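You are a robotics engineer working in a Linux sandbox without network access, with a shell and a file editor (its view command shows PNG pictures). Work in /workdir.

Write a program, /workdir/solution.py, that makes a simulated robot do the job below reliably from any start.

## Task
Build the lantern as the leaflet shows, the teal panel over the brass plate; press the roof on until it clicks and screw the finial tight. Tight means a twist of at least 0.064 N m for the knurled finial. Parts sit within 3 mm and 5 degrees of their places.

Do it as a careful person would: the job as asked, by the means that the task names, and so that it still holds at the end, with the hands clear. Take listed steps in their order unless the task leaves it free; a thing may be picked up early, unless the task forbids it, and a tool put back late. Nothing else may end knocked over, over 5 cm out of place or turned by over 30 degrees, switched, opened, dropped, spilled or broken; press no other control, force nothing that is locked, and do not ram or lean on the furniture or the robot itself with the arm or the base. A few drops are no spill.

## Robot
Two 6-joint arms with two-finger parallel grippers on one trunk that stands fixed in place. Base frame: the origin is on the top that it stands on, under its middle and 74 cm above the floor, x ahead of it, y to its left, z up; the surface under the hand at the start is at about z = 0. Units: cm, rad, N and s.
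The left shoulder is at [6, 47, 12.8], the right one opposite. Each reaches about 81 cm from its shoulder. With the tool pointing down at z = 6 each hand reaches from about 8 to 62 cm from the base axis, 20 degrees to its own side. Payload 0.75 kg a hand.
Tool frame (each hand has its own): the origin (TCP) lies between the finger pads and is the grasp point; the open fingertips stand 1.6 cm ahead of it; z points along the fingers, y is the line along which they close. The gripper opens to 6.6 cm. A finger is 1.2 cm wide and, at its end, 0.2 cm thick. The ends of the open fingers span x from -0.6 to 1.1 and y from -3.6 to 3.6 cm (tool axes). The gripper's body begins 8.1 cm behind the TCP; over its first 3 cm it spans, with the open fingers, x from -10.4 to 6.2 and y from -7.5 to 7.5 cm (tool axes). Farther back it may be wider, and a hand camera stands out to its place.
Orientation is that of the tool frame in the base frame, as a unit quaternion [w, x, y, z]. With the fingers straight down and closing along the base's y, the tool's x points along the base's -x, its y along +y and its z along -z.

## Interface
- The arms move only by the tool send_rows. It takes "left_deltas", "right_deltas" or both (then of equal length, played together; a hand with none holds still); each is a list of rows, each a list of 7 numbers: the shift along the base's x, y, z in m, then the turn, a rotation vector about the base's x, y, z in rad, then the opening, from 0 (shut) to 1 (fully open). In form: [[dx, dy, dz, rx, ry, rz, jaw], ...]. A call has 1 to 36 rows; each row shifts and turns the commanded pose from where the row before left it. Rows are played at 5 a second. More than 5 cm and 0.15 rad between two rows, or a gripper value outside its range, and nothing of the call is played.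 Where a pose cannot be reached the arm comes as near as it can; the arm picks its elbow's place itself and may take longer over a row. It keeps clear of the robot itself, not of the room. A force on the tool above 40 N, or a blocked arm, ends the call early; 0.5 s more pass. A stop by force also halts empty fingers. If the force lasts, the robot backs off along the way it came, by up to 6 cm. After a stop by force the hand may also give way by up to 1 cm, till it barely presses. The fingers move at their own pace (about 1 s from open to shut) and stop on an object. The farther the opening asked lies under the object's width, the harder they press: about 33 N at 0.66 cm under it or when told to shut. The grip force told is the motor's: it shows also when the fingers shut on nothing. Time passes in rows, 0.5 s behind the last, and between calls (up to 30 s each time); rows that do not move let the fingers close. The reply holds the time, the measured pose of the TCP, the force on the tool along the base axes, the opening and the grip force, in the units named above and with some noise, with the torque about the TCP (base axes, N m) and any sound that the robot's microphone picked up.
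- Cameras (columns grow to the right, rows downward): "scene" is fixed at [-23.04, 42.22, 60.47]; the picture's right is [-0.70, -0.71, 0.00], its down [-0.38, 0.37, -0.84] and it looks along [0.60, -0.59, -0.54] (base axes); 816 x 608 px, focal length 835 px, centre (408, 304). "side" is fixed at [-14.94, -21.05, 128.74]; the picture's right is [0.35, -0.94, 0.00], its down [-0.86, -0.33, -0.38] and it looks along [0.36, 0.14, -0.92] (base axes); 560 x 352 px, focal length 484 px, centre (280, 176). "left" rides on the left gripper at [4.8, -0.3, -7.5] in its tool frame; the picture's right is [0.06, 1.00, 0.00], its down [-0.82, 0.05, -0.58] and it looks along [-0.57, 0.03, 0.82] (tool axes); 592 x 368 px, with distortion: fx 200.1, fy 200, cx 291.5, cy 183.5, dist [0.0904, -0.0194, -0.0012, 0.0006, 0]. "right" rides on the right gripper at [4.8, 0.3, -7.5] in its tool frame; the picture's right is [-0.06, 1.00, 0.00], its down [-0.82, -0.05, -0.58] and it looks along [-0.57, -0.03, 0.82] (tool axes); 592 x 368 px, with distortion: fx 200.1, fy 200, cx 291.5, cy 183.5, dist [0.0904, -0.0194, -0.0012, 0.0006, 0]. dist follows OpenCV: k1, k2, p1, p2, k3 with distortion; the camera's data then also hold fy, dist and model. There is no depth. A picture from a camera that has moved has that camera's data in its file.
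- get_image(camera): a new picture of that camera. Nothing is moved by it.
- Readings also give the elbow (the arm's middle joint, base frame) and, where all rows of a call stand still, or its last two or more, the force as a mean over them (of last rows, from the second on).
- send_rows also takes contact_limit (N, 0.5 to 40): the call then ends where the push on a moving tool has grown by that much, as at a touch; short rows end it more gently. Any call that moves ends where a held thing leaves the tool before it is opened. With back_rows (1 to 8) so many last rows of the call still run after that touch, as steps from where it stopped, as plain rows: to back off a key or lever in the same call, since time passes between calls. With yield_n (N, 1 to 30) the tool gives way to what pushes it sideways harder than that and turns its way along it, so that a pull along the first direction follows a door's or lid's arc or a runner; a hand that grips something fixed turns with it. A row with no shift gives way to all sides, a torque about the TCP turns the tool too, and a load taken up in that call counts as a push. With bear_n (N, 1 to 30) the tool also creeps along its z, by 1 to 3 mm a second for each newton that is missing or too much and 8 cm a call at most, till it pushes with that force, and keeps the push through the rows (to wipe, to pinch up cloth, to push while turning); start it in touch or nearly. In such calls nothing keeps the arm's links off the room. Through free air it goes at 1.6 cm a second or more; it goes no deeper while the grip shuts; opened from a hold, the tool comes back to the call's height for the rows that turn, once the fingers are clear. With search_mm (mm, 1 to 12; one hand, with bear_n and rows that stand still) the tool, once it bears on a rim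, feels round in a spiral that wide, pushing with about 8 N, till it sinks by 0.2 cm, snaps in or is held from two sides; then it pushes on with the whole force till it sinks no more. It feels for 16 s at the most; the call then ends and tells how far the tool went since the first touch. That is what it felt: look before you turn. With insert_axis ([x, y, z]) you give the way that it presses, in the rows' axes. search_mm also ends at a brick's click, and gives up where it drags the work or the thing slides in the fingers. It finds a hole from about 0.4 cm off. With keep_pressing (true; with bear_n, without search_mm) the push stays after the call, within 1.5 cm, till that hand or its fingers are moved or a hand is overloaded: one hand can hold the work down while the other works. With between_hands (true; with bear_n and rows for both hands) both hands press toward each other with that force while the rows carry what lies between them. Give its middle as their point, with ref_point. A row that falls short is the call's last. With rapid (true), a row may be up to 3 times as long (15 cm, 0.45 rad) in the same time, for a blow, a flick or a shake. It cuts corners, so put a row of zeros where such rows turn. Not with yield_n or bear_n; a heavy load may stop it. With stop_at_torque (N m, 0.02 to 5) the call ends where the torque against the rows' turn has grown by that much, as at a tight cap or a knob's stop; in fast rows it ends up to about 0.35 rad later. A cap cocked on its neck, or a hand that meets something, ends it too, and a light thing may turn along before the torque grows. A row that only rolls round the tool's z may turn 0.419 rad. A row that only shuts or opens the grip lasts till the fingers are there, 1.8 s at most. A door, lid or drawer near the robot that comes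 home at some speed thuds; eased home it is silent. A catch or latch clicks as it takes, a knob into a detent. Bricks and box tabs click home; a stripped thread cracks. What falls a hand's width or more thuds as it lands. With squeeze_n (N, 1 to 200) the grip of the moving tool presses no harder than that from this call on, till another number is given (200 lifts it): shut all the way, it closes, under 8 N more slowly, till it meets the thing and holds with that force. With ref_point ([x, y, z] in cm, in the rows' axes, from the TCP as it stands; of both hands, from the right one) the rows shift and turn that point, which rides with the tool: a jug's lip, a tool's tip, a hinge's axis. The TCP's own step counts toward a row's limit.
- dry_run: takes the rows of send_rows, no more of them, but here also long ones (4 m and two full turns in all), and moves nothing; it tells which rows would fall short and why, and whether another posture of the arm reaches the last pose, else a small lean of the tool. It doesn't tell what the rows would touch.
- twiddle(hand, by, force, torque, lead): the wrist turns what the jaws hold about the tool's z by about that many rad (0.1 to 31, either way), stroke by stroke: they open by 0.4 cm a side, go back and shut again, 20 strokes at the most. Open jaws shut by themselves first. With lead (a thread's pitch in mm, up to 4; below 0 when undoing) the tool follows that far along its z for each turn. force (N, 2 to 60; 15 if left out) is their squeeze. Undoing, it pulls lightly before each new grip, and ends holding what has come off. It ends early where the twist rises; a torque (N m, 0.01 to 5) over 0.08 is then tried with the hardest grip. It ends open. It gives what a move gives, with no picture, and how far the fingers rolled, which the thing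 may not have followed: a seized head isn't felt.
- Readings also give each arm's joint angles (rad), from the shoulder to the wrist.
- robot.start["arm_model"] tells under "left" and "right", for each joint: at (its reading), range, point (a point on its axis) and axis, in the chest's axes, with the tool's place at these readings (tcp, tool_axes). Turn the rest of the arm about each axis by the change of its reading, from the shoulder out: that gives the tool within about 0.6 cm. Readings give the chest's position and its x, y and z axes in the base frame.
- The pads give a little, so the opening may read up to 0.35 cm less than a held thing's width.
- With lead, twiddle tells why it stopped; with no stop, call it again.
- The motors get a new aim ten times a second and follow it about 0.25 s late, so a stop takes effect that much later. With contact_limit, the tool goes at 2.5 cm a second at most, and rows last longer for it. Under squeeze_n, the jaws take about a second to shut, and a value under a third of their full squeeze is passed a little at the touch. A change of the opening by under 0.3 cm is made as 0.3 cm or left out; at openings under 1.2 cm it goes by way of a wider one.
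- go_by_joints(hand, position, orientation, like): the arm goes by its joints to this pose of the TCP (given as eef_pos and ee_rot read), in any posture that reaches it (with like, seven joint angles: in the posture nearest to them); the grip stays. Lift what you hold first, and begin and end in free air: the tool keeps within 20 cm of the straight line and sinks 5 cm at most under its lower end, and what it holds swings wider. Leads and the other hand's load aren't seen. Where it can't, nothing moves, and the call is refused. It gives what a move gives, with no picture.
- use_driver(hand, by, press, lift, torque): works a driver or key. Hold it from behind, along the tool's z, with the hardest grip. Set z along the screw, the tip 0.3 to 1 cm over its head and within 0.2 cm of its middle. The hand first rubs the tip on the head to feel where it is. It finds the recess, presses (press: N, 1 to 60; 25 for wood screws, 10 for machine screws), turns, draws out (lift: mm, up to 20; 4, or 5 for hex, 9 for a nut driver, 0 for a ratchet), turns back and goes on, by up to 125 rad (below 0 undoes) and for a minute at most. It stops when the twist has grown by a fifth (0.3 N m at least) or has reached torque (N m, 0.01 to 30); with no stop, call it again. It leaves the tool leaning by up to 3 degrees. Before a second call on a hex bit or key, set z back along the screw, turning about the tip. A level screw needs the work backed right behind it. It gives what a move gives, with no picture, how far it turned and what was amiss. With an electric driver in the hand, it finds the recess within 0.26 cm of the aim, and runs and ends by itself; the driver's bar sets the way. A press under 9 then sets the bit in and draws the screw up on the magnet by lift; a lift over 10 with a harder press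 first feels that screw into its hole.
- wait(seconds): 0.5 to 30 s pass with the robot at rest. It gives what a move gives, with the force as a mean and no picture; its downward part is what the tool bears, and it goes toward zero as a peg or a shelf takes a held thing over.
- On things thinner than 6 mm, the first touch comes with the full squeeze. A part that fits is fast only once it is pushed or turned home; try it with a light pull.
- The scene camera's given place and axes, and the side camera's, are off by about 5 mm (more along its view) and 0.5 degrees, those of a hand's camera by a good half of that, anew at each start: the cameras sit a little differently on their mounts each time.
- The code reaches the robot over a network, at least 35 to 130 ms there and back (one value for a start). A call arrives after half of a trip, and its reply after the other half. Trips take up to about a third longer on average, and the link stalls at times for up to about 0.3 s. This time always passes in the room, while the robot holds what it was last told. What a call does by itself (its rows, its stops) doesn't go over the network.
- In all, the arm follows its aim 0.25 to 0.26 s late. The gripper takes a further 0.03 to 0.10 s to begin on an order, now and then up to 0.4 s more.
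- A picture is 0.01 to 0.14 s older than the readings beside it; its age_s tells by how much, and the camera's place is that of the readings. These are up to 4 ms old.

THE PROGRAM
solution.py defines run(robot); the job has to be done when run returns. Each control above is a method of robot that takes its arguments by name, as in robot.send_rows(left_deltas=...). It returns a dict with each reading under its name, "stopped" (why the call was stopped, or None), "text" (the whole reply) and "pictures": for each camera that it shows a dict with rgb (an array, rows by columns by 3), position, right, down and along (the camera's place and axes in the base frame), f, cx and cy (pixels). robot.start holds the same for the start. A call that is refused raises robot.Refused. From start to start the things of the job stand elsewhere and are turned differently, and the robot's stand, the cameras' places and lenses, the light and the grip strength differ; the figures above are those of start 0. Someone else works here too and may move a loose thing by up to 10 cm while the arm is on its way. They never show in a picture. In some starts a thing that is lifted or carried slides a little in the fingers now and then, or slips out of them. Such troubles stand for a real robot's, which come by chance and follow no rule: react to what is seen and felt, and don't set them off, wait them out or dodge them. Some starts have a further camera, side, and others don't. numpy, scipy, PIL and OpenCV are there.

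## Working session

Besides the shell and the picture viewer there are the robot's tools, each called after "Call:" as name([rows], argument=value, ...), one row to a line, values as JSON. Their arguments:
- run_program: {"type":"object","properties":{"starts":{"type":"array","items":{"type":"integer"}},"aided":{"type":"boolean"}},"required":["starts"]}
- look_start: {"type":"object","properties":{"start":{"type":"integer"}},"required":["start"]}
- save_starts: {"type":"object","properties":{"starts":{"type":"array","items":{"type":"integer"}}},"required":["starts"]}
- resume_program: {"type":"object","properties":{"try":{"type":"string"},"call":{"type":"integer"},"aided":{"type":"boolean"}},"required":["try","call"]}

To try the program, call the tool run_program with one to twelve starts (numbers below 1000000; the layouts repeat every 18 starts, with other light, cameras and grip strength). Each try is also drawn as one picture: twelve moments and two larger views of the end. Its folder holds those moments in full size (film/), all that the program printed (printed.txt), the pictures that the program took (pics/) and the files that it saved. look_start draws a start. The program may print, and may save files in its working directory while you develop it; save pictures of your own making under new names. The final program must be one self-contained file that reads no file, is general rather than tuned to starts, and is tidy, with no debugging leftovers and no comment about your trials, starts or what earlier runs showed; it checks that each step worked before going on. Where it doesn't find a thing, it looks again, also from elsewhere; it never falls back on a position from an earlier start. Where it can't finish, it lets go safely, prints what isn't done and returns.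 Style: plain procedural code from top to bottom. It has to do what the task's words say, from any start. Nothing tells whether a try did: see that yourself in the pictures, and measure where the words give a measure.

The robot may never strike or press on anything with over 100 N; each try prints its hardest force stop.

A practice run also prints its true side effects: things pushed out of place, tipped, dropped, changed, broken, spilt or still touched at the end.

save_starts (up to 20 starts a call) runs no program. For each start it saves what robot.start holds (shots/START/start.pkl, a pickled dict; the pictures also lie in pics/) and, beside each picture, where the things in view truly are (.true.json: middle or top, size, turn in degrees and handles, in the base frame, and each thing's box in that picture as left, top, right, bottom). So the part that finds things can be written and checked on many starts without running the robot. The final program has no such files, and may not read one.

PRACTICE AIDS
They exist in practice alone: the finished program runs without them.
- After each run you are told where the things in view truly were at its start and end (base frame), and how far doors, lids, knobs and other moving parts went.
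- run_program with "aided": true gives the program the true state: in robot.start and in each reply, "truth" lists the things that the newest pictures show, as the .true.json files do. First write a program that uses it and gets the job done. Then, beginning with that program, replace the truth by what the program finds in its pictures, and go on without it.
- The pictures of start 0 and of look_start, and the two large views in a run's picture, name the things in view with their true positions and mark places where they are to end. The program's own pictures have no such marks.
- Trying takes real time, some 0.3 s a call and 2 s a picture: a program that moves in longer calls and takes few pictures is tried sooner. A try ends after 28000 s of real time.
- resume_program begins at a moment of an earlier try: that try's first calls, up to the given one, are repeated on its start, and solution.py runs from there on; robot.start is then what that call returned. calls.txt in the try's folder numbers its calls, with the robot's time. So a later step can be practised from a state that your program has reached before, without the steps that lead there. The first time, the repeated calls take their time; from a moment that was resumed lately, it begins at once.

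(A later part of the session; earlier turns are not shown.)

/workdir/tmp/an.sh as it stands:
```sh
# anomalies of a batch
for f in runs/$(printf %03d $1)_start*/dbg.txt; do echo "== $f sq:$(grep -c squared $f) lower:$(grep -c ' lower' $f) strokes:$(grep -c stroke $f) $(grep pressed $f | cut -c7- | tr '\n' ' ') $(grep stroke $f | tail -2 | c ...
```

```bash
cd /workdir && cp -r dev dev_bak_070 && sh tmp/an.sh 70 5
```

```text
== runs/070_start124/dbg.txt sq:4 lower:18 strokes:8 pressed 26 snap  stop M -0.08 w stop M -0.04 w 
== runs/070_start125/dbg.txt sq:0 lower:11 strokes:8 pressed 26 snap  stop M -0.06 w stop M -0.03 w 
== runs/070_start126/dbg.txt sq:1 lower:14 strokes:8 pressed 26 snap  stop M -0.17 w stop M -0.05 w 
== runs/070_start127/dbg.txt sq:0 lower:11 strokes:8 pressed 26 snap  stop M -0.13 w stop M -0.07 w 
== runs/070_start128/dbg.txt sq:0 lower:11 strokes:8 pressed 26 snap  stop M -0.09 w stop M -0.01 w 
== runs/070_start129/dbg.txt sq:0 lower:12 strokes:8 pressed 26 snap  stop M -0.09 w stop M -0.06 w 
== runs/070_start130/dbg.txt sq:0 lower:14 strokes:8 pressed 26 snap  stop M -0.05 w stop M -0.03 w 
== runs/070_start131/dbg.txt sq:0 lower:11 strokes:8 pressed 26 snap  stop M -0.08 w stop M -0.03 w 
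== runs/070_start132/dbg.txt sq:0 lower:11 strokes:8 pressed 26 snap  stop M -0.1 w  stop M -0.12 w 
== runs/070_start133/dbg.txt sq:1 lower:12 strokes:8 pressed 26 snap  stop M -0.14 w stop M -0.05 w 
== runs/070_start134/dbg.txt sq:0 lower:11 strokes:8 pressed 26 snap  stop M -0.03 w stop M 0.0 w 2 
 16    [call 16 send_rows stopped: stopped in row 10 (left hand): the held thing left the tool; the commanded pose is now the measured one]
 16 Looking for the frame anew: the frame slipped out of the fingers.
== runs/070_start135/dbg.txt sq:0 lower:11 strokes:8 pressed 26 snap  stop M -0.05 w stop M -0.04 w 
```

View /workdir/runs/070_start124/film.png

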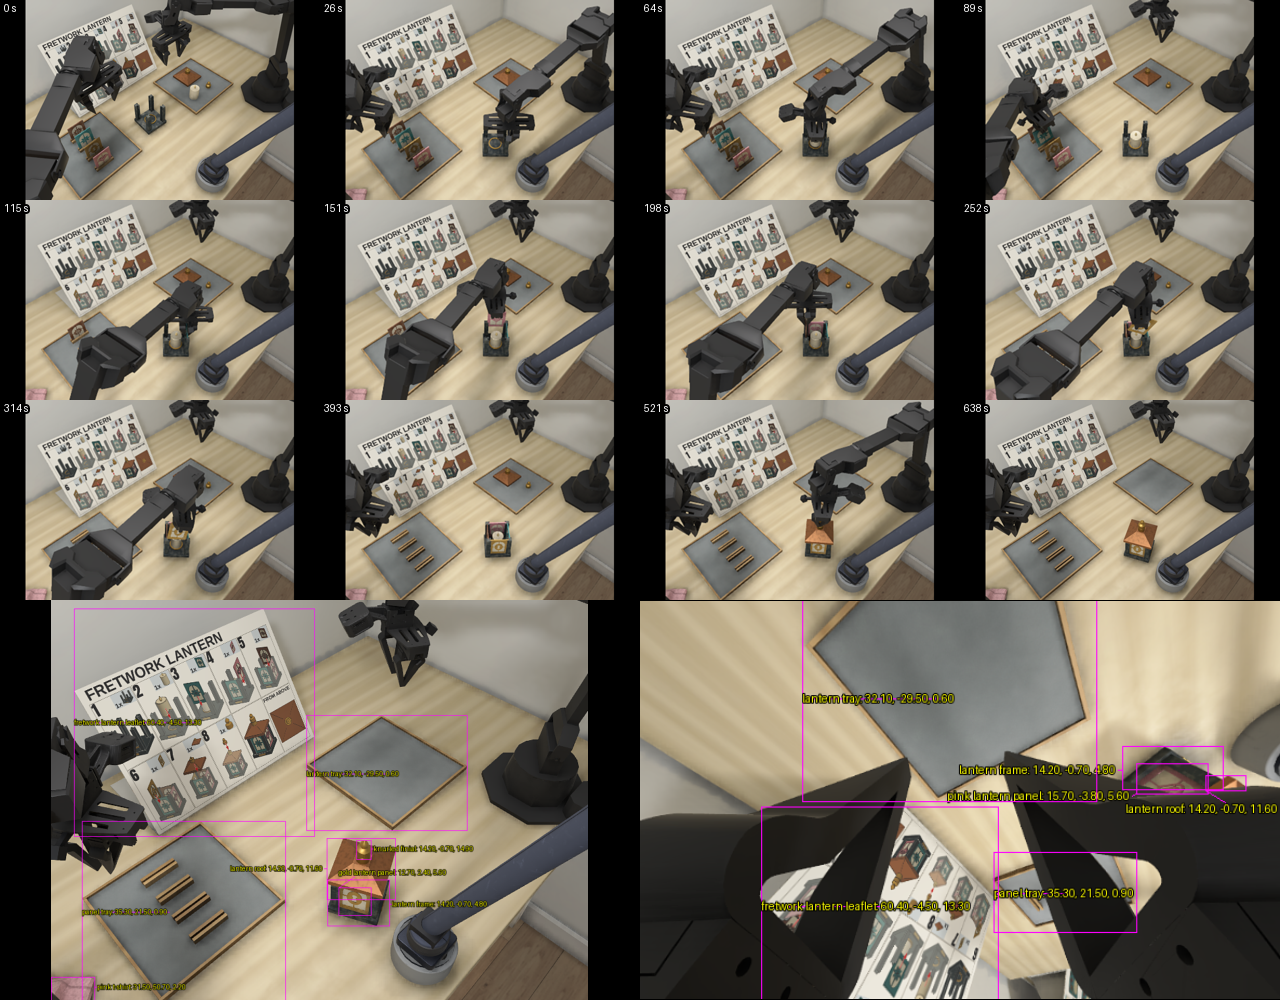

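```bash
cd /workdir && cat dev/p1_geo.py dev/p2_arm.py dev/p3_shape.py
```

```text
"""Build the fretwork lantern: candle, teal, pink, brown and gold panels, roof, finial.

The parts are found by fitting their outlines to the hand cameras' pictures; the same fits tell how far the joints'
readings are off. The frame is first stood where both arms reach it. Lengths are in cm, in the base frame.
"""
import cv2
import numpy as np
from scipy.linalg import block_diag
from scipy.ndimage import gaussian_filter1d
from scipy.spatial import ConvexHull
from scipy.spatial.transform import Rotation

inv = np.linalg.inv
norm = np.linalg.norm


class Trouble(Exception):
    """A step that can't be finished."""


class Slipped(Trouble):
    """The held part has left the fingers."""


class Astray(Trouble):
    """A place isn't where the hand sees or reaches it."""


# ---------------------------------------------------------------- poses (4 x 4, cm)

def pose(position=(0, 0, 0), rotation=np.eye(3)):
    T = np.eye(4)
    T[:3, :3], T[:3, 3] = rotation, position
    return T


def shift(x=0.0, y=0.0, z=0.0):
    return pose((x, y, z))


def turn(x=0.0, y=0.0, z=0.0):
    """A pure turn by a rotation vector in degrees."""
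    return pose(rotation=Rotation.from_rotvec([x, y, z], degrees=True).as_matrix())


def step(d):
    """The pose of a shift d[:3] and a rotation vector d[3:6]."""
    return pose(d[:3], Rotation.from_rotvec(d[3:6]).as_matrix())


def gap(A, B):
    """Shift and rotation vector from A to B, in A's axes."""
    D = inv(A) @ B
    return np.r_[D[:3, 3], Rotation.from_matrix(D[:3, :3]).as_rotvec()]


def world_gap(A, B):
    """Shift and rotation vector from A to B, in the base's axes."""
    return np.r_[B[:3, 3] - A[:3, 3], Rotation.from_matrix(B[:3, :3] @ A[:3, :3].T).as_rotvec()]


def apply(T, points):
    return np.asarray(points, float) @ T[:3, :3].T + T[:3, 3]


def unit(v):
    return v / np.maximum(norm(v, axis=-1, keepdims=True), 1e-9)


def wrap(angle, period=360.0):
    return (angle + period / 2) % period - period / 2


def lies(T):
    return abs(T[2, 2]) < 0.6


def yaw_of(T):
    """The turn about the vertical, which a tilt toward the pose's own x doesn't change; of one that lies, its z's."""
    return np.degrees(np.arctan2(T[1, 2], T[0, 2]) if lies(T) else np.arctan2(-T[0, 1], T[1, 1]))


def tilt_of(T):
    return np.degrees(np.arccos(np.clip(T[2, 2], -1, 1)))


def upright(x, y, z, yaw=0.0):
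    return shift(x, y, z) @ turn(z=yaw)


def raised(T, height):
    return shift(z=height) @ T


def pointing_down(x, y, z, yaw=0.0):
    """A tool pose with the fingers straight down; at yaw 0 its camera looks away from the robot."""
    return upright(x, y, z, yaw) @ turn(y=180)


# ---------------------------------------------------------------- the arms

JOINTS = [0, 1, 3, 4, 5, 6]
SLACK = np.array([2.0, 8.0, 8.0, 2.0, 3.3, 2.3]) / 1000    # how far each joint trails its aim, rad
FULL_OPENING = 6.6
NOW = {}        # the robot and its latest readings
ARM = {}        # for each hand: its kinematics, calibration and load


def set_up_arms(robot):
    NOW.clear()
    NOW.update(robot=robot, reading=robot.start, heard="")
    chest = pose(robot.start["chest position"], Rotation.from_matrix(np.array(robot.start["chest axes"]).T).as_matrix())
    for hand in ("left", "right"):
        model = robot.start["arm_model"][hand]
        ARM[hand] = dict(
            at=np.array(model["at"])[JOINTS], range=np.array(model["range"])[JOINTS],
            points=apply(chest, np.array(model["point"])[JOINTS]),
            axes=unit(np.array(model["axis"])[JOINTS] @ chest[:3, :3].T),
            tool=chest @ pose(model["tcp"], Rotation.from_matrix(np.array(model["tool_axes"]).T).as_matrix()),
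            offset=np.zeros(6), lag=np.zeros(6), opening=FULL_OPENING, load=None)


def forward(hand, q):
    """The tool's pose at the joint angles q, and its Jacobian."""
    arm, T, axes, points = ARM[hand], np.eye(4), [], []
    for axis, point, angle in zip(arm["axes"], arm["points"], q - arm["at"]):
        axes.append(T[:3, :3] @ axis)
        points.append(apply(T, point))
        R = cv2.Rodrigues(axis * angle)[0]
        T = T @ pose(point - R @ point, R)
    T = T @ arm["tool"]
    return T, np.vstack([np.cross(axes, T[:3, 3] - np.array(points)).T, np.transpose(axes)])


def inverse(hand, goal, q):
    """The joint angles near q that put the tool at goal, or None."""
    q = q.copy()
    for _ in range(40):
        T, jacobian = forward(hand, q)
        error = world_gap(T, goal)
        if abs(error).max() < 1e-4:
            return q
        change = np.linalg.lstsq(jacobian, error, rcond=None)[0]
        q += change * min(1.0, 0.3 / max(abs(change[:5]).max(), 1e-9))
    return None


def joints(hand):
    """The true joint angles: the readings with the offsets that the pictures have shown."""
    return np.array(NOW["reading"][hand + "_joint angles"])[JOINTS] + ARM[hand]["offset"]


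def tool(hand):
    return forward(hand, joints(hand))[0]


def posture(hand, goal):
    """The joint angles for goal if it is well within the arm's reach, else None."""
    arm, seed = ARM[hand], joints(hand)
    if goal[2, 2] > -0.3:       # the fingers lie level and point away from the shoulder
        seed[1:] = 0.3, 1.9, 0.0, -0.63, 0.0
    else:
        seed[1:5] = 0.2, 1.2, 0.0, 1.7
        seed[5] += np.sign(arm["axes"][5][2]) * np.radians(wrap(yaw_of(goal) - yaw_of(forward(hand, seed)[0])))
    q = inverse(hand, goal, seed)
    if q is None:
        return None
    q[5] = wrap(q[5], 2 * np.pi)
    read = q - arm["offset"]
    inside = (read > arm["range"][:, 0] + 0.08).all() and (read < arm["range"][:, 1] - 0.08).all()
    return q if inside and q[2] > 0.3 else None


def send(hand, steps, **options):
    """Play rows of [shift in cm, rotation vector] with the hand's present opening."""
    jaw = min(1.0, ARM[hand]["opening"] / FULL_OPENING)
    rows = [[*(float(v) / 100 for v in s[:3]), *(float(v) for v in s[3:]), jaw] for s in steps]
    for first in range(0, len(rows), 36):
        NOW["reading"] = NOW["robot"].send_rows(**{hand + "_deltas": rows[first:first + 36]}, **options)
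        NOW["heard"] += NOW["reading"].get("heard") or ""
        if NOW["reading"]["stopped"]:
            break
    if ARM[hand]["load"] and not holding(hand):
        raise Slipped(f"the {ARM[hand]['load']} slipped out of the fingers")
    return NOW["reading"]["stopped"]


def softness(hand, q):
    """How far each joint's aim has to lie above it to bear the arm, and how far ahead of it to turn it (rad)."""
    levers = forward(hand, q)[1][2] / 50
    return np.array([0, 0.025, 0.009, 0, 0, 0]) * levers, SLACK + np.array([0, 0.011, 0, 0, 0, 0]) * abs(levers)


def move(hand, *goals, pace=3.0, free=True):
    """Go through the goals in straight lines, at most pace cm a row. Gives the reason of a stop, or None.

    Each joint is aimed ahead by its slack while it turns, and eased back at the end. Where the way isn't free,
    what a joint falls short by is kept as its lag, which the next move takes back.
    """
    arm, path = ARM[hand], [joints(hand)]
    for goal in goals:
        first, last = path[-1], posture(hand, goal)
        if last is None:
            raise Astray(f"the {hand} arm doesn't reach {np.round(goal[:3, 3], 1)}")
        start = forward(hand, first)[0]
        way = goal[:3, 3] - start[:3, 3]
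        angle = max(norm(world_gap(start, goal)[3:]), abs(last[5] - first[5]) - abs(last[0] - first[0]))
        count = int(np.ceil(max(norm(way) / pace, angle / min(0.1, pace / 12), 1)))
        for s in np.arange(1, count + 1) / count:
            q = first + s * (last - first)
            straight = inverse(hand, pose(start[:3, 3] + s * way, forward(hand, q)[0][:3, :3]), q)
            path.append(q if straight is None else straight)
    sag, slack = softness(hand, path[0])
    aims, lead, anchor = [path[0] + sag + arm["lag"]], np.zeros(6), path[0]
    for q in path[1:]:
        sag, slack = softness(hand, q)
        moving = abs(q - anchor) > 0.0005 + slack / 20
        lead, anchor = np.where(moving, np.sign(q - anchor), lead), np.where(moving, q, anchor)
        if len(aims) == 1:
            aims.append(path[0] + sag + lead * slack)
        aims.append(q + sag + lead * slack)
    aims += [aims[-1], path[-1] + sag]
    poses = [forward(hand, q - arm["offset"])[0] for q in aims]
    steps = []
    for A, B in zip(poses, poses[1:]):
        whole = world_gap(A, B)
        parts = int(max(norm(whole[:3]) / 4.9, norm(whole[3:]) / 0.148)) + 1
        steps += [whole / parts] * parts
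    stopped = send(hand, steps)
    arm["lag"] = (path[-1] - joints(hand)) * (not stopped)
    if free:
        arm["lag"] = np.where(abs(joints(hand) - path[0]) > 0.0025, 0, np.clip(arm["lag"], -slack, slack))
    return stopped


def settle(hand, goal, within=0.08, tries=4, pace=3.0):
    """Go to goal and correct what the readings show to be left."""
    for _ in range(tries):
        stopped = move(hand, goal, pace=pace)
        error = world_gap(tool(hand), goal)
        if stopped or (norm(error[:2]) < within and abs(error[2]) < 2 * within and norm(error[3:]) < within / 10):
            break
    return stopped


def set_opening(hand, opening, squeeze=200):
    ARM[hand]["opening"] = opening
    send(hand, [np.zeros(6)] * 2, squeeze_n=squeeze)


def roll(hand, angle, rate=0.145, **options):
    """Roll the tool about its own z, by the wrist alone; clockwise from above where the angle is positive."""
    q = joints(hand)
    axis = forward(hand, q - ARM[hand]["offset"] + softness(hand, q)[0])[0][:3, 2]
    count = int(abs(angle) / rate) + 1
    return send(hand, [np.r_[0, 0, 0, axis * angle / count]] * count, **options)


def ease_off(hand, force):
    """Take back the depth to which the aim has crept in bearing down with this force."""
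    send(hand, [np.r_[0, 0, 0.2 + 0.04 * force, 0, 0, 0]] * 2)


# ---------------------------------------------------------------- the parts' shapes (cm), as convex solids

TIP = 1.6               # the fingertips' lead on the TCP
PAD = 0.35              # the pads' middle along the tool's x
MAT = 0.6               # the height of the trays' mats
FLOOR, POST_TOP, GROOVE = 1.6, 9.6, 3.45        # the frame: its floor, its posts, and its grooves' distance from the axis
PANEL_WIDTH, PANEL_HEIGHT = 5.9, 7.9
EAVES, COLLAR_TOP, STUD_TOP = 0.82, 4.25, 5.2   # the roof: heights over its lower edge
PANELS = ("teal", "pink", "brown", "gold")      # the leaflet's order, anticlockwise from the brass plate


def solid(corners, colour):
    """A convex solid: its planes, and points along its edges with their stretches of edge and the two faces' normals."""
    corners = np.array(corners, float)
    hull, points, ways, normals = ConvexHull(corners), [], [], []
    for i, (triangle, neighbours) in enumerate(zip(hull.simplices, hull.neighbors)):
        for k, j in enumerate(neighbours):
            if j > i and hull.equations[i, :3] @ hull.equations[j, :3] < 0.9999:
                a, b = corners[np.delete(triangle, k)]
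                count = max(1, round(norm(b - a) / 0.2))
                points += [a + (b - a) * (n + 0.5) / count for n in range(count)]
                ways += [(b - a) / count] * count
                normals += [hull.equations[[i, j], :3]] * count
    return dict(colour=colour, corners=corners, planes=np.unique(hull.equations.round(5), axis=0),
                points=np.array(points), ways=np.array(ways), normals=np.array(normals))


def block(xs, ys, zs, colour):
    return solid([(x, y, z) for x in xs for y in ys for z in zs], colour)


def lathed(profile, colour, sides=20):
    """A solid with the given (radius, height) pairs round the z axis; the radii are those of its flats."""
    angles = (np.arange(sides) + 0.5) * 2 * np.pi / sides
    stretch = 2 ** 0.5 if sides == 4 else 1.005
    return solid([(r * stretch * np.cos(a), r * stretch * np.sin(a), z) for r, z in profile for a in angles], colour)


def placed(solids, T):
    R = T[:3, :3]
    return [dict(colour=s["colour"], corners=apply(T, s["corners"]), points=apply(T, s["points"]), ways=s["ways"] @ R.T,
                 normals=s["normals"] @ R.T, planes=s["planes"] @ inv(T)) for s in solids]


def distance_to(body, origin, rays):
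    """How far along each ray it enters the solid; inf where it misses."""
    slope = rays @ body["planes"][:, :3].T
    t = -(body["planes"] @ np.r_[origin, 1]) / np.where(abs(slope) < 1e-9, 1e-9, slope)
    enters, leaves = np.where(slope < 0, t, -np.inf).max(-1), np.where(slope >= 0, t, np.inf).min(-1)
    return np.where((enters < leaves) & (leaves > 0), enters, np.inf)


def fingers(width, first, last):
    """The fingers in the tool's frame, between two distances from their tips."""
    y = width / 2
    return [solid([(x, side * (y + out), TIP - d) for d in (first, last) for x, out in (
        (-0.15 - 0.36 * d, 0.1 * d), (0.83 + 0.1 * d, 0.1 * d), (0.83 + 0.205 * d, 0.2 + 0.415 * d), (-0.15, 0.2 + 0.415 * d))],
        "black") for side in (-1, 1)]


SHAPES = {
    "frame": [lathed([(4.4, 0), (4.4, 1.45)], "iron", 4)] + [
        block((x * 2.6, x * 4), (y * 2.6, y * 4), (1.45, POST_TOP), "iron") for x in (-1, 1) for y in (-1, 1)],
    "candle": [lathed([(1.9, 0), (1.9, 5.0)], "cream", 24), lathed([(0.2, 5.0), (0.4, 5.7), (0.05, 6.7)], "cream", 8)],
    "roof": [lathed([(4.5, 0), (4.5, EAVES), (1.3, 2.8)], "copper", 4), lathed([(1.09, 2.8), (1.09, COLLAR_TOP)], "brass"),
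             lathed([(0.28, COLLAR_TOP), (0.28, STUD_TOP)], "brass", 8)],
    "finial": [lathed([(1.09, 0), (1.09, 1.25), (0.3, 1.6)], "brass"),
               lathed([(0.3, 1.6), (0.65, 1.9), (0.65, 2.42), (0.1, 3.0)], "brass", 12)],
    **{name: [block((-PANEL_WIDTH / 2, PANEL_WIDTH / 2), (-0.15, 0.15), (0, PANEL_HEIGHT), name)] for name in PANELS}}
SYMMETRY = {"frame": 90, "roof": 90, **dict.fromkeys(PANELS, 180)}
LYING = {"candle": 90, "finial": 109, **dict.fromkeys(PANELS, 90)}      # the tilt at which a part rests on its side
RACK = [block((-3.7, 3.7), (-0.85, 0.85), (0, 1.3), "wood")]
GRIPPER_BODY = block((-10.4, 6.2), (-7.5, 7.5), (-20, -8.1), "black")


def resting(name, tilt):
    """The pose of a part that is tilted toward +x, with its middle over the origin and its lowest point at z = 0."""
    T = turn(y=tilt) @ turn(z=90)
    corners = apply(T, np.vstack([body["corners"] for body in SHAPES[name]]))
    return shift(-corners[:, 0].mean(), 0, -corners[:, 2].min()) @ T
```

```bash
cd /workdir && cat dev/p7_job.py
```

```text
# ---------------------------------------------------------------- the leaflet's steps

LIGHT_GRIP = 2.0        # N: a panel can swivel in it, and so follows its grooves without pushing the frame about
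STROKE = 5.0            # rad that the wrist turns the finial between two grips
THREAD = 0.65           # how high the finial stands over the roof's collar when it is just set on


def look_at_frame(hand, away):
    """Look at the frame from the hand's own side. Gives the picture and the frame's pose in it, or None."""
    park(other(hand))
    x, y = LOOSE["frame"][:2, 3]
    ARM[hand]["opening"] = FULL_OPENING
    travel(hand, pointing_down(x, y + SIDE[hand] * away, 13, -90 * SIDE[hand]))
    picture = take_picture(hand)
    return picture, see(hand, picture, "frame")


def set_frame(place=WORK_PLACE, taker=None):
    """Stand the frame on a place, with a corner toward the robot. Held by a panel, it is slid there."""
    lift = 0.3 if handles("frame")[0] in PANELS else 2.8
    for _ in range(4):
        hand = take("frame", hand_for("frame") if "frame" in LOOSE else "right", taker)
        start, opening = tool(hand) @ ARM[hand]["grip"], OPENING[handles("frame")[0]]
        goal = upright(*place, 0, yaw_of(start) + wrap(45 - yaw_of(start), 90))
        down = goal @ inv(ARM[hand]["grip"])
        try:
            move(hand, raised(tool(hand), lift), pace=1.0)
            move(hand, raised(down, lift), pace=min(2.0, 3 * lift))
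            settle(hand, down, within=0.15, tries=2, pace=0.8)
        except Slipped as slip:
            print(f"Looking for the frame anew: {slip}.")
        held = tool(hand) @ ARM[hand]["grip"]
        let_go(hand, opening)
        note_place("frame", upright(*held[:2, 3], 0, yaw_of(held)))
        if look_at_frame(hand, 11)[1] is None:
            find("frame", hand)
        if frame_is_at(place):
            return hand
    raise Trouble("the frame can't be set in its place")


def frame_is_at(place):
    return norm(LOOSE["frame"][:2, 3] - place) < 1.3 and abs(wrap(yaw_of(LOOSE["frame"]) - 45, 90)) < 15


def fetch_frame(hand):
    """Find the frame with this free hand, and set it back if it has been moved to where the hand reaches it."""
    find("frame", hand)
    if not frame_is_at(WORK_PLACE) and choose_grasp(hand, "frame") is not None:
        set_frame()


def plate_scores(picture, frame):
    """For each side of the base that faces the camera: how much yellower and brighter its middle is than its ends."""
    scores = {}
    for side in range(4):
        T = frame @ turn(z=90 * side) @ shift(0, -4.5, 0.75)
        middle = apply(T, [(x, 0, z) for x in (-1, -0.5, 0, 0.5, 1) for z in (-0.1, 0.1)])
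        ends = apply(T, [(x, 0, z) for x in (-3, -2.4, 2.4, 3) for z in (-0.1, 0.1)])
        pixels = project(picture, np.vstack([middle, ends]))
        if apply(inv(T), picture["pose"][:3, 3])[1] < -3 and sample(picture["clear"], pixels).min() > 0.99:
            yellow = -sample(picture["tones"], pixels)[:, 1]
            scores[side] = np.median(yellow[:len(middle)]) - np.median(yellow[len(middle):])
    return scores


def find_plate(first_hand):
    """Look at the frame's base from the sides. Gives the turn from the frame's -y side to the one with the brass plate."""
    for away in (11, 15, 7):
        for hand in (first_hand, other(first_hand)):
            picture, seen = look_at_frame(hand, away)
            scores = {} if seen is None else plate_scores(picture, seen)
            if scores and max(scores.values()) > 0.1:
                return turn(z=90 * max(scores, key=scores.get))
    raise Trouble("the brass plate isn't to be seen")


def see_frame(hand, picture):
    """The frame's pose as the hand sees it; where this picture doesn't show it, it is looked for."""
    frame = see(hand, picture, "frame")
    if frame is None:
        if ARM[hand]["load"]:
            raise Astray("the frame isn't where it was")
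        here = inv(LOOSE["frame"]) @ tool(hand)
        if not look_around(hand, "frame"):
            raise Trouble("the frame isn't to be found")
        travel(hand, LOOSE["frame"] @ here)
    return LOOSE["frame"] if frame is None else frame


def hover(hand, place, within, looks=6):
    """Bring the held part to a place over the frame by sight. Gives the frame's pose as the hand sees it."""
    for turns in range(looks):
        picture = take_picture(hand)
        see_load(hand, picture)
        frame = see_frame(hand, picture)
        error = gap(frame @ place, tool(hand) @ ARM[hand]["grip"])
        if turns == looks - 1 and norm(error[:3]) > 1:
            raise Astray(f"the {ARM[hand]['load']} doesn't come to its place")
        if turns == looks - 1 or (norm(error[:2] / within) < 1 and abs(error[2]) < 0.25 and norm(error[3:]) < 0.025):
            return frame
        carry(hand, frame @ place, pace=1.5)


def lower(hand, *places, pace=0.4, point=(0, 0, 0)):
    """Move the held part through places where it may meet something. Gives how far a point of it ends off the last one."""
    carry(hand, *places, pace=pace, free=False)
    if ARM[hand]["load"] not in PANELS or places[-1][2, 3] > POST_TOP - 0.5:    # deeper down, the posts hide a panel's ends
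        see_load(hand, take_picture(hand))
    return apply(tool(hand) @ ARM[hand]["grip"] - places[-1], point) @ places[-1][:3, :3]


def choose_seat(hand, seats, headroom, yaw=0.0):
    frame, grip = LOOSE["frame"], ARM[hand]["grip"]
    goals = reached(hand, [frame @ seat @ inv(grip) for seat in seats], headroom)
    if not goals:
        raise Astray("the frame is out of reach")
    return inv(frame) @ nearest_in_yaw(goals, yaw) @ grip


def leave(hand, seat, opening, rise):
    """Let go of the held part and tell whether it is then seen on its seat; where it isn't, it is gripped again."""
    arm, name = ARM[hand], ARM[hand]["load"]
    FITTED[name] = seat
    let_go(hand, opening, rise)
    for _ in range(2):
        picture = take_picture(hand)
        frame = see_frame(hand, picture)
        off = see_seat(picture, name, frame)
        if off is not None and abs(off).max() < 0.28:
            return True
        move(hand, raised(frame @ seat @ inv(arm["gripped"]), rise + 1.5))
    del FITTED[name]
    settle(hand, frame @ seat @ inv(arm["gripped"]), within=0.15, tries=2, pace=1.0)
    set_opening(hand, 0)
    arm.update(load=name, grip=arm["gripped"])
    return False


def fit_candle(hand):
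    own = yaw_of(tool(hand) @ ARM[hand]["grip"]) - yaw_of(tool(hand))
    seat = choose_seat(hand, [upright(0, 0, FLOOR, yaw + own) for yaw in (0, 90, 180, 270)], 10, 20)
    travel(hand, LOOSE["frame"] @ raised(seat, 9.5) @ inv(ARM[hand]["grip"]))
    frame = hover(hand, raised(seat, 9.2), 0.3)
    for _ in range(8):
        carry(hand, frame @ raised(seat, 0.9), pace=1.5)
        frame = hover(hand, raised(seat, 0.9), 0.12)
        if lower(hand, frame @ seat)[2] < 0.35 and leave(hand, seat, 5.0, 8):
            return
    raise Trouble("the candle doesn't go into its ring")


def near_end(hand):
    """Which end of the held panel, along its own x, is under the hand's camera: 1 or -1."""
    return np.sign(ARM[hand]["gripped"][0, 0])


def leaning(hand, seat, lean, inward, depth):
    """The held panel's place on the frame, leaning by so many degrees, with its near corner so deep in the groove and so far
    from the groove's back."""
    near = near_end(hand)
    corner = shift(near * PANEL_WIDTH / 2)
    return seat @ shift(-near * inward, 0, POST_TOP - FLOOR - depth) @ corner @ turn(y=near * lean) @ inv(corner)


def runs_free(hand, place):
    """Whether the panel at this place is in both grooves: then it follows a firm push, and is held loosely afterward."""
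    for depth in (2, 3.5):
        set_opening(hand, 0)
        lag = lower(hand, raised(place, -depth), pace=0.6)[2]
        if lag > 1.4:
            break
        set_opening(hand, 0, LIGHT_GRIP)
        if lag < 0.7:
            return True
    set_opening(hand, 0)
    return False


def slide_home(hand, frame, seat, place):
    """Slide the panel from this place in the grooves down to its seat; tells whether it is left there."""
    arm = ARM[hand]
    if place[2, 3] < FLOOR + 3.5:
        set_opening(hand, 0, LIGHT_GRIP)
    elif not runs_free(hand, place):      # held up at its far corner, it has swung its top toward the camera
        arm["grip"] = PINCH @ turn(y=-24) @ inv(PINCH) @ arm["gripped"]
        return False
    for deeper in (0.15, 0.6, 0.6):
        carry(hand, frame @ leaning(hand, seat, -1, -0.12, POST_TOP - FLOOR + deeper), pace=0.8, free=False)
        if leave(hand, seat, 1.8, 4.5):
            return True
    return False


def draw_out(hand):
    """Lift the held panel out of the grooves. Where the frame comes up with it, set that down again and give False."""
    bottom = apply(tool(hand) @ ARM[hand]["grip"], SHAPES[ARM[hand]["load"]][0]["corners"])[:, 2].min()
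    rise = POST_TOP + 1.5 - bottom
    move(hand, raised(tool(hand), rise), pace=0.8)
    picture = take_picture(hand)
    found = fit(picture, solids_of("frame"), raised(LOOSE["frame"], rise / 2), spread(1, 1, 2, 6, 4), surroundings("frame"), 14)
    if found["share"] > 0.7 and found["pose"][2, 3] > 1.5:
        move(hand, raised(tool(hand), -found["pose"][2, 3]), pace=0.8, free=False)
        note_place("frame", upright(*found["pose"][:2, 3], 0, yaw_of(found["pose"])))
        return False
    see_load(hand, picture)
    return True


def regrip_panel(hand, place):
    """Open the fingers and, by sight, shut them where they would hold the panel at this place. Gives the frame's pose."""
    set_opening(hand, 2.4)
    frame = see_frame(hand, take_picture(hand))
    settle(hand, frame @ place @ inv(ARM[hand]["gripped"]), within=0.15, tries=2, pace=0.8)
    set_opening(hand, 0)
    return frame


def unwedge(hand, seat):
    """Level a panel that is cocked between its grooves by a push on its high end, and grip it anew. Gives the frame's pose."""
    arm, name = ARM[hand], ARM[hand]["load"]
    arm["load"] = None
    height = (tool(hand) @ arm["gripped"])[2, 3] - FLOOR
    regrip_panel(hand, seat @ shift(-1.6 * near_end(hand), 0, height))
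    move(hand, raised(tool(hand), -np.clip(height - 2, 0, 2)), pace=0.5, free=False)
    move(hand, tool(hand))
    frame = regrip_panel(hand, raised(seat, (tool(hand) @ arm["gripped"])[2, 3] - FLOOR))
    if not holding(hand):       # it has run down by itself
        frame = regrip_panel(hand, seat)
    arm.update(load=name, grip=arm["gripped"])
    return frame


def fit_panel(hand, side):
    """Slide the held panel down the grooves; it leans at first, so that one corner enters after the other."""
    arm = ARM[hand]
    seat = choose_seat(hand, [side @ upright(0, -GROOVE, FLOOR, yaw) for yaw in (0, 180)], 9)
    near = near_end(hand)
    for _ in range(12):
        travel(hand, LOOSE["frame"] @ leaning(hand, seat, 8, 0.12, -1.0) @ inv(arm["grip"]))
        frame = hover(hand, leaning(hand, seat, 8, 0.12, -0.5), (0.17, 0.08))
        if abs(slip_of(hand)[4]) > 0.17 or slip_of(hand)[2] > 1.0:
            square_panel(hand)
            continue
        corner_in = [frame @ leaning(hand, seat, 8, *stage) for stage in ((0.12, 0.2), (0.03, 0.55))]
        corner_out = [frame @ leaning(hand, seat, 8, *stage) for stage in ((0.8, 0.3), (0.7, -0.7))]
        way_in = [frame @ leaning(hand, seat, *stage) for stage in ((7, -0.25, 0.65), (0, -0.35, 0.9), (-2, -0.25, 2))]
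        off = lower(hand, *corner_in, point=(near * PANEL_WIDTH / 2, 0, 0))
        if off[2] > 0.38 or near * off[0] < -0.24:
            carry(hand, *corner_out, pace=0.5)      # by the groove's open side: drawn straight up, the corner can lock in it
            continue
        set_opening(hand, 0, LIGHT_GRIP)
        carry(hand, *way_in, pace=0.4, free=False)
        place = way_in[-1]
        for _ in range(4):
            if slide_home(hand, frame, seat, place):
                return
            if draw_out(hand):
                break
            frame = unwedge(hand, seat)
            place = tool(hand) @ arm["grip"]
        else:
            name, arm["load"] = arm["load"], None
            raise Trouble(f"the {name} panel sticks in its grooves")
        square_panel(hand)
    raise Trouble(f"the {arm['load']} panel doesn't go into its grooves")


def fit_roof(hand):
    """Set the held roof on the posts and press it until it clicks. It hides the frame, so that is sighted from beside it."""
    seat = choose_seat(hand, [upright(0, 0, POST_TOP - 0.6, yaw) for yaw in (0, 90, 180, 270)], 3, 20)
    for away, x, y in ((11, 0, 0), (13, 0, 0), (11, 0, 0.25), (11, 0, -0.25), (11, 0.25, 0), (11, -0.25, 0)):
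        aside = shift(*(LOOSE["frame"] @ seat @ inv(ARM[hand]["grip"]))[:3, 1] * away)
        aside[:3, 3] *= np.sign(aside[1, 3]) * SIDE[hand]
        place = inv(LOOSE["frame"]) @ aside @ LOOSE["frame"] @ raised(seat, 2.2)
        travel(hand, LOOSE["frame"] @ place @ inv(ARM[hand]["grip"]))
        frame = hover(hand, place, 0.5) @ shift(x, y)
        carry(hand, frame @ raised(seat, 2.2), pace=2.0)
        settle(hand, frame @ raised(seat, 1.2) @ inv(ARM[hand]["grip"]))
        NOW["heard"] = ""
        if lower(hand, frame @ seat)[2] < 0.45:
            for force in (20, 26, 30, 30):
                send(hand, [np.zeros(6)] * 10, bear_n=force)
                if NOW["heard"]:
                    break
            ease_off(hand, force)
        if "snap" in NOW["heard"] or "click" in NOW["heard"]:
            FITTED["roof"] = seat
            return let_go(hand, 4.0)
        move(hand, raised(tool(hand), 2), pace=0.8)
    raise Trouble("the roof doesn't click home")


def wind_back(hand, q):
    """The roll that takes the wrist from the joint angles q to the beginning of a stroke."""
    return np.sign(ARM[hand]["axes"][5][2]) * q[5] - STROKE / 2


def over_stud(hand, frame, height):
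    """The tool's pose on the lantern's axis, with the wrist wound back for a stroke."""
    goal = pointing_down(*frame[:2, 3], frame[2, 3] + height)
    if posture(hand, goal) is None:
        raise Astray("the lantern is out of reach")
    return goal @ turn(z=np.degrees(wind_back(hand, posture(hand, goal))))


def fit_finial(hand):
    """Set the held finial on the stud, give it a first stroke and grip it anew."""
    bottom = FITTED["roof"][2, 3] + COLLAR_TOP + THREAD
    held = over_stud(hand, LOOSE["frame"], bottom + 2) @ ARM[hand]["grip"]
    seat = upright(0, 0, bottom, yaw_of(inv(LOOSE["frame"]) @ held))
    travel(hand, LOOSE["frame"] @ raised(seat, 1.5) @ inv(ARM[hand]["grip"]))
    for _ in range(8):
        frame = hover(hand, raised(seat, 0.85), 0.08)
        if lower(hand, frame @ raised(seat, -0.1), pace=0.25)[2] < 0.27:
            FITTED["finial"] = seat
            ARM[hand]["load"] = None
            roll(hand, STROKE, bear_n=4)
            ease_off(hand, 4)
            return regrip_finial(hand)
        move(hand, raised(tool(hand), 0.8), pace=0.8)
    raise Trouble("the finial doesn't go onto its stud")


def regrip_finial(hand):
    """Open, wind the wrist back and grip the finial anew by sight."""
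    set_opening(hand, 3.8)
    roll(hand, wind_back(hand, joints(hand)), 0.4)
    for turns in range(5):
        picture = take_picture(hand)
        frame = follow(hand, picture, "frame", turned=8)
        frame = see_frame(hand, picture) if frame is None else frame
        off = see_seat(picture, "finial", frame)
        if off is not None:
            FITTED["finial"] = raised(FITTED["finial"], off[2])
        goal = over_stud(hand, frame, FITTED["finial"][2, 3] + 0.75 + TIP) @ shift(x=-0.05)
        error = world_gap(tool(hand), goal)
        if turns == 4 or (norm(error[:2]) < 0.15 and abs(error[2]) < 0.25):
            break
        move(hand, goal)
    set_opening(hand, 0)
    if NOW["reading"][hand + "_width"] < 0.3:
        del FITTED["finial"]
        ARM[hand]["load"] = "finial"
        raise Slipped("the finial has fallen off its stud")


def tighten_finial(hand):
    """Turn the finial stroke by stroke till the twist rises; then try it with a fresh grip and a short turn."""
    stopped = None
    for _ in range(20):
        left, trying = FITTED["finial"][2, 3] - FITTED["roof"][2, 3] - COLLAR_TOP, stopped
        if trying:
            stopped = roll(hand, 0.5, 0.04, bear_n=9, stop_at_torque=0.12)
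        else:
            stopped = roll(hand, STROKE, bear_n=6, stop_at_torque=0.1)
        if not stopped:
            ease_off(hand, 9 if trying else 6)
        elif trying and left < 0.25:
            return let_go(hand, 4.4)
        regrip_finial(hand)
    raise Trouble("the finial doesn't come tight")


def pick_up(name):
    """Take a part and lift it; one that lies on its side is turned upright first. Gives the hand that holds it."""
    for _ in range(4):
        hand = take(name, "left" if name in PANELS else "right")
        place = LOOSE.pop(name)
        move(hand, raised(tool(hand), 2.5), pace=0.8)
        if not lies(place):
            return hand
        if name in PANELS and ARM[hand]["grip"][0, 2] < 0:      # its top points away from the hand's camera
            return hand_over(hand)
        turn_upright(hand)
    raise Trouble(f"the {name} can't be turned upright")


def recover(hand, name):
    """Find a part that has slid out of its grip, and make room to take it. If it's caught by its top, set it down first."""
    arm, width = ARM[hand], NOW["reading"][hand + "_width"]
    FALLEN.add(name)
    if width > 0.35:
        top = max(body["corners"][:, 2].max() for body in SHAPES[name])
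        arm.update(width=width, grip=inv(pointing_down(-PAD, 0, top - 1.2 + TIP)))
        stand_aside(hand)
    note_place(name, tool(hand) @ arm["grip"])
    let_go(hand, OPENING[name], 2)
    find(name, hand)
    hand = hand_for(name)
    grasp = choose_grasp(hand, name)
    if grasp is not None and crowding(name, LOOSE[name] @ grasp, placed(SHAPES["frame"] + solids_of("frame"), LOOSE["frame"])):
        set_frame(SIDE_PLACE * (1, -SIDE[hand]), other(hand))
        find(name, hand)


def build_in(name, fit_part, *arguments):
    """Take a part and fit it. Where it slips, it is taken again; where the frame is astray, that is fetched back."""
    for _ in range(8):
        hand = holder_of(name)
        try:
            if hand and holding(hand):
                fetch_frame(other(hand))
            else:
                if hand:
                    recover(hand, name)
                hand = pick_up(name)
            park(other(hand))
            fit_part(hand, *arguments)
            return hand
        except (Astray, Slipped) as trouble:
            print(f"Beginning the step anew: {trouble}.")
    raise Trouble(f"the {name} can't be brought to the frame")


def clear_hands():
    """Set down what the hands still hold, open them and draw them back."""
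    for hand, arm in ARM.items():
        try:
            if arm["load"]:
                stand_aside(hand)
        except (Trouble, NOW["robot"].Refused) as trouble:
            print(f"The {arm['load']} isn't set down: {trouble}.")
        try:
            if arm["opening"] == 0:
                let_go(hand, OPENING[arm["load"] or "finial"])
            park(hand)
        except (Trouble, NOW["robot"].Refused) as trouble:
            print(f"The {hand} hand isn't drawn back: {trouble}.")


def run(robot):
    set_up_arms(robot)
    start_tracking()
    try:
        for hand in ARM:
            see(hand, hand_picture(hand, robot.start["pictures"][hand]), "frame")
        front = find_plate(set_frame())
        build_in("candle", fit_candle)
        for n, name in enumerate(PANELS):
            build_in(name, fit_panel, front @ turn(z=90 * n))
        build_in("roof", fit_roof)
        tighten_finial(build_in("finial", fit_finial))
        print("The lantern is built.")
    except (Trouble, robot.Refused) as trouble:
        missing = [f"fitting the {name}" for name in ("candle", *PANELS, "roof", "finial") if name not in FITTED]
        print(f"Stopped: {trouble}. Not done: {', '.join(missing + ['tightening the finial'])}.")
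    clear_hands()
```

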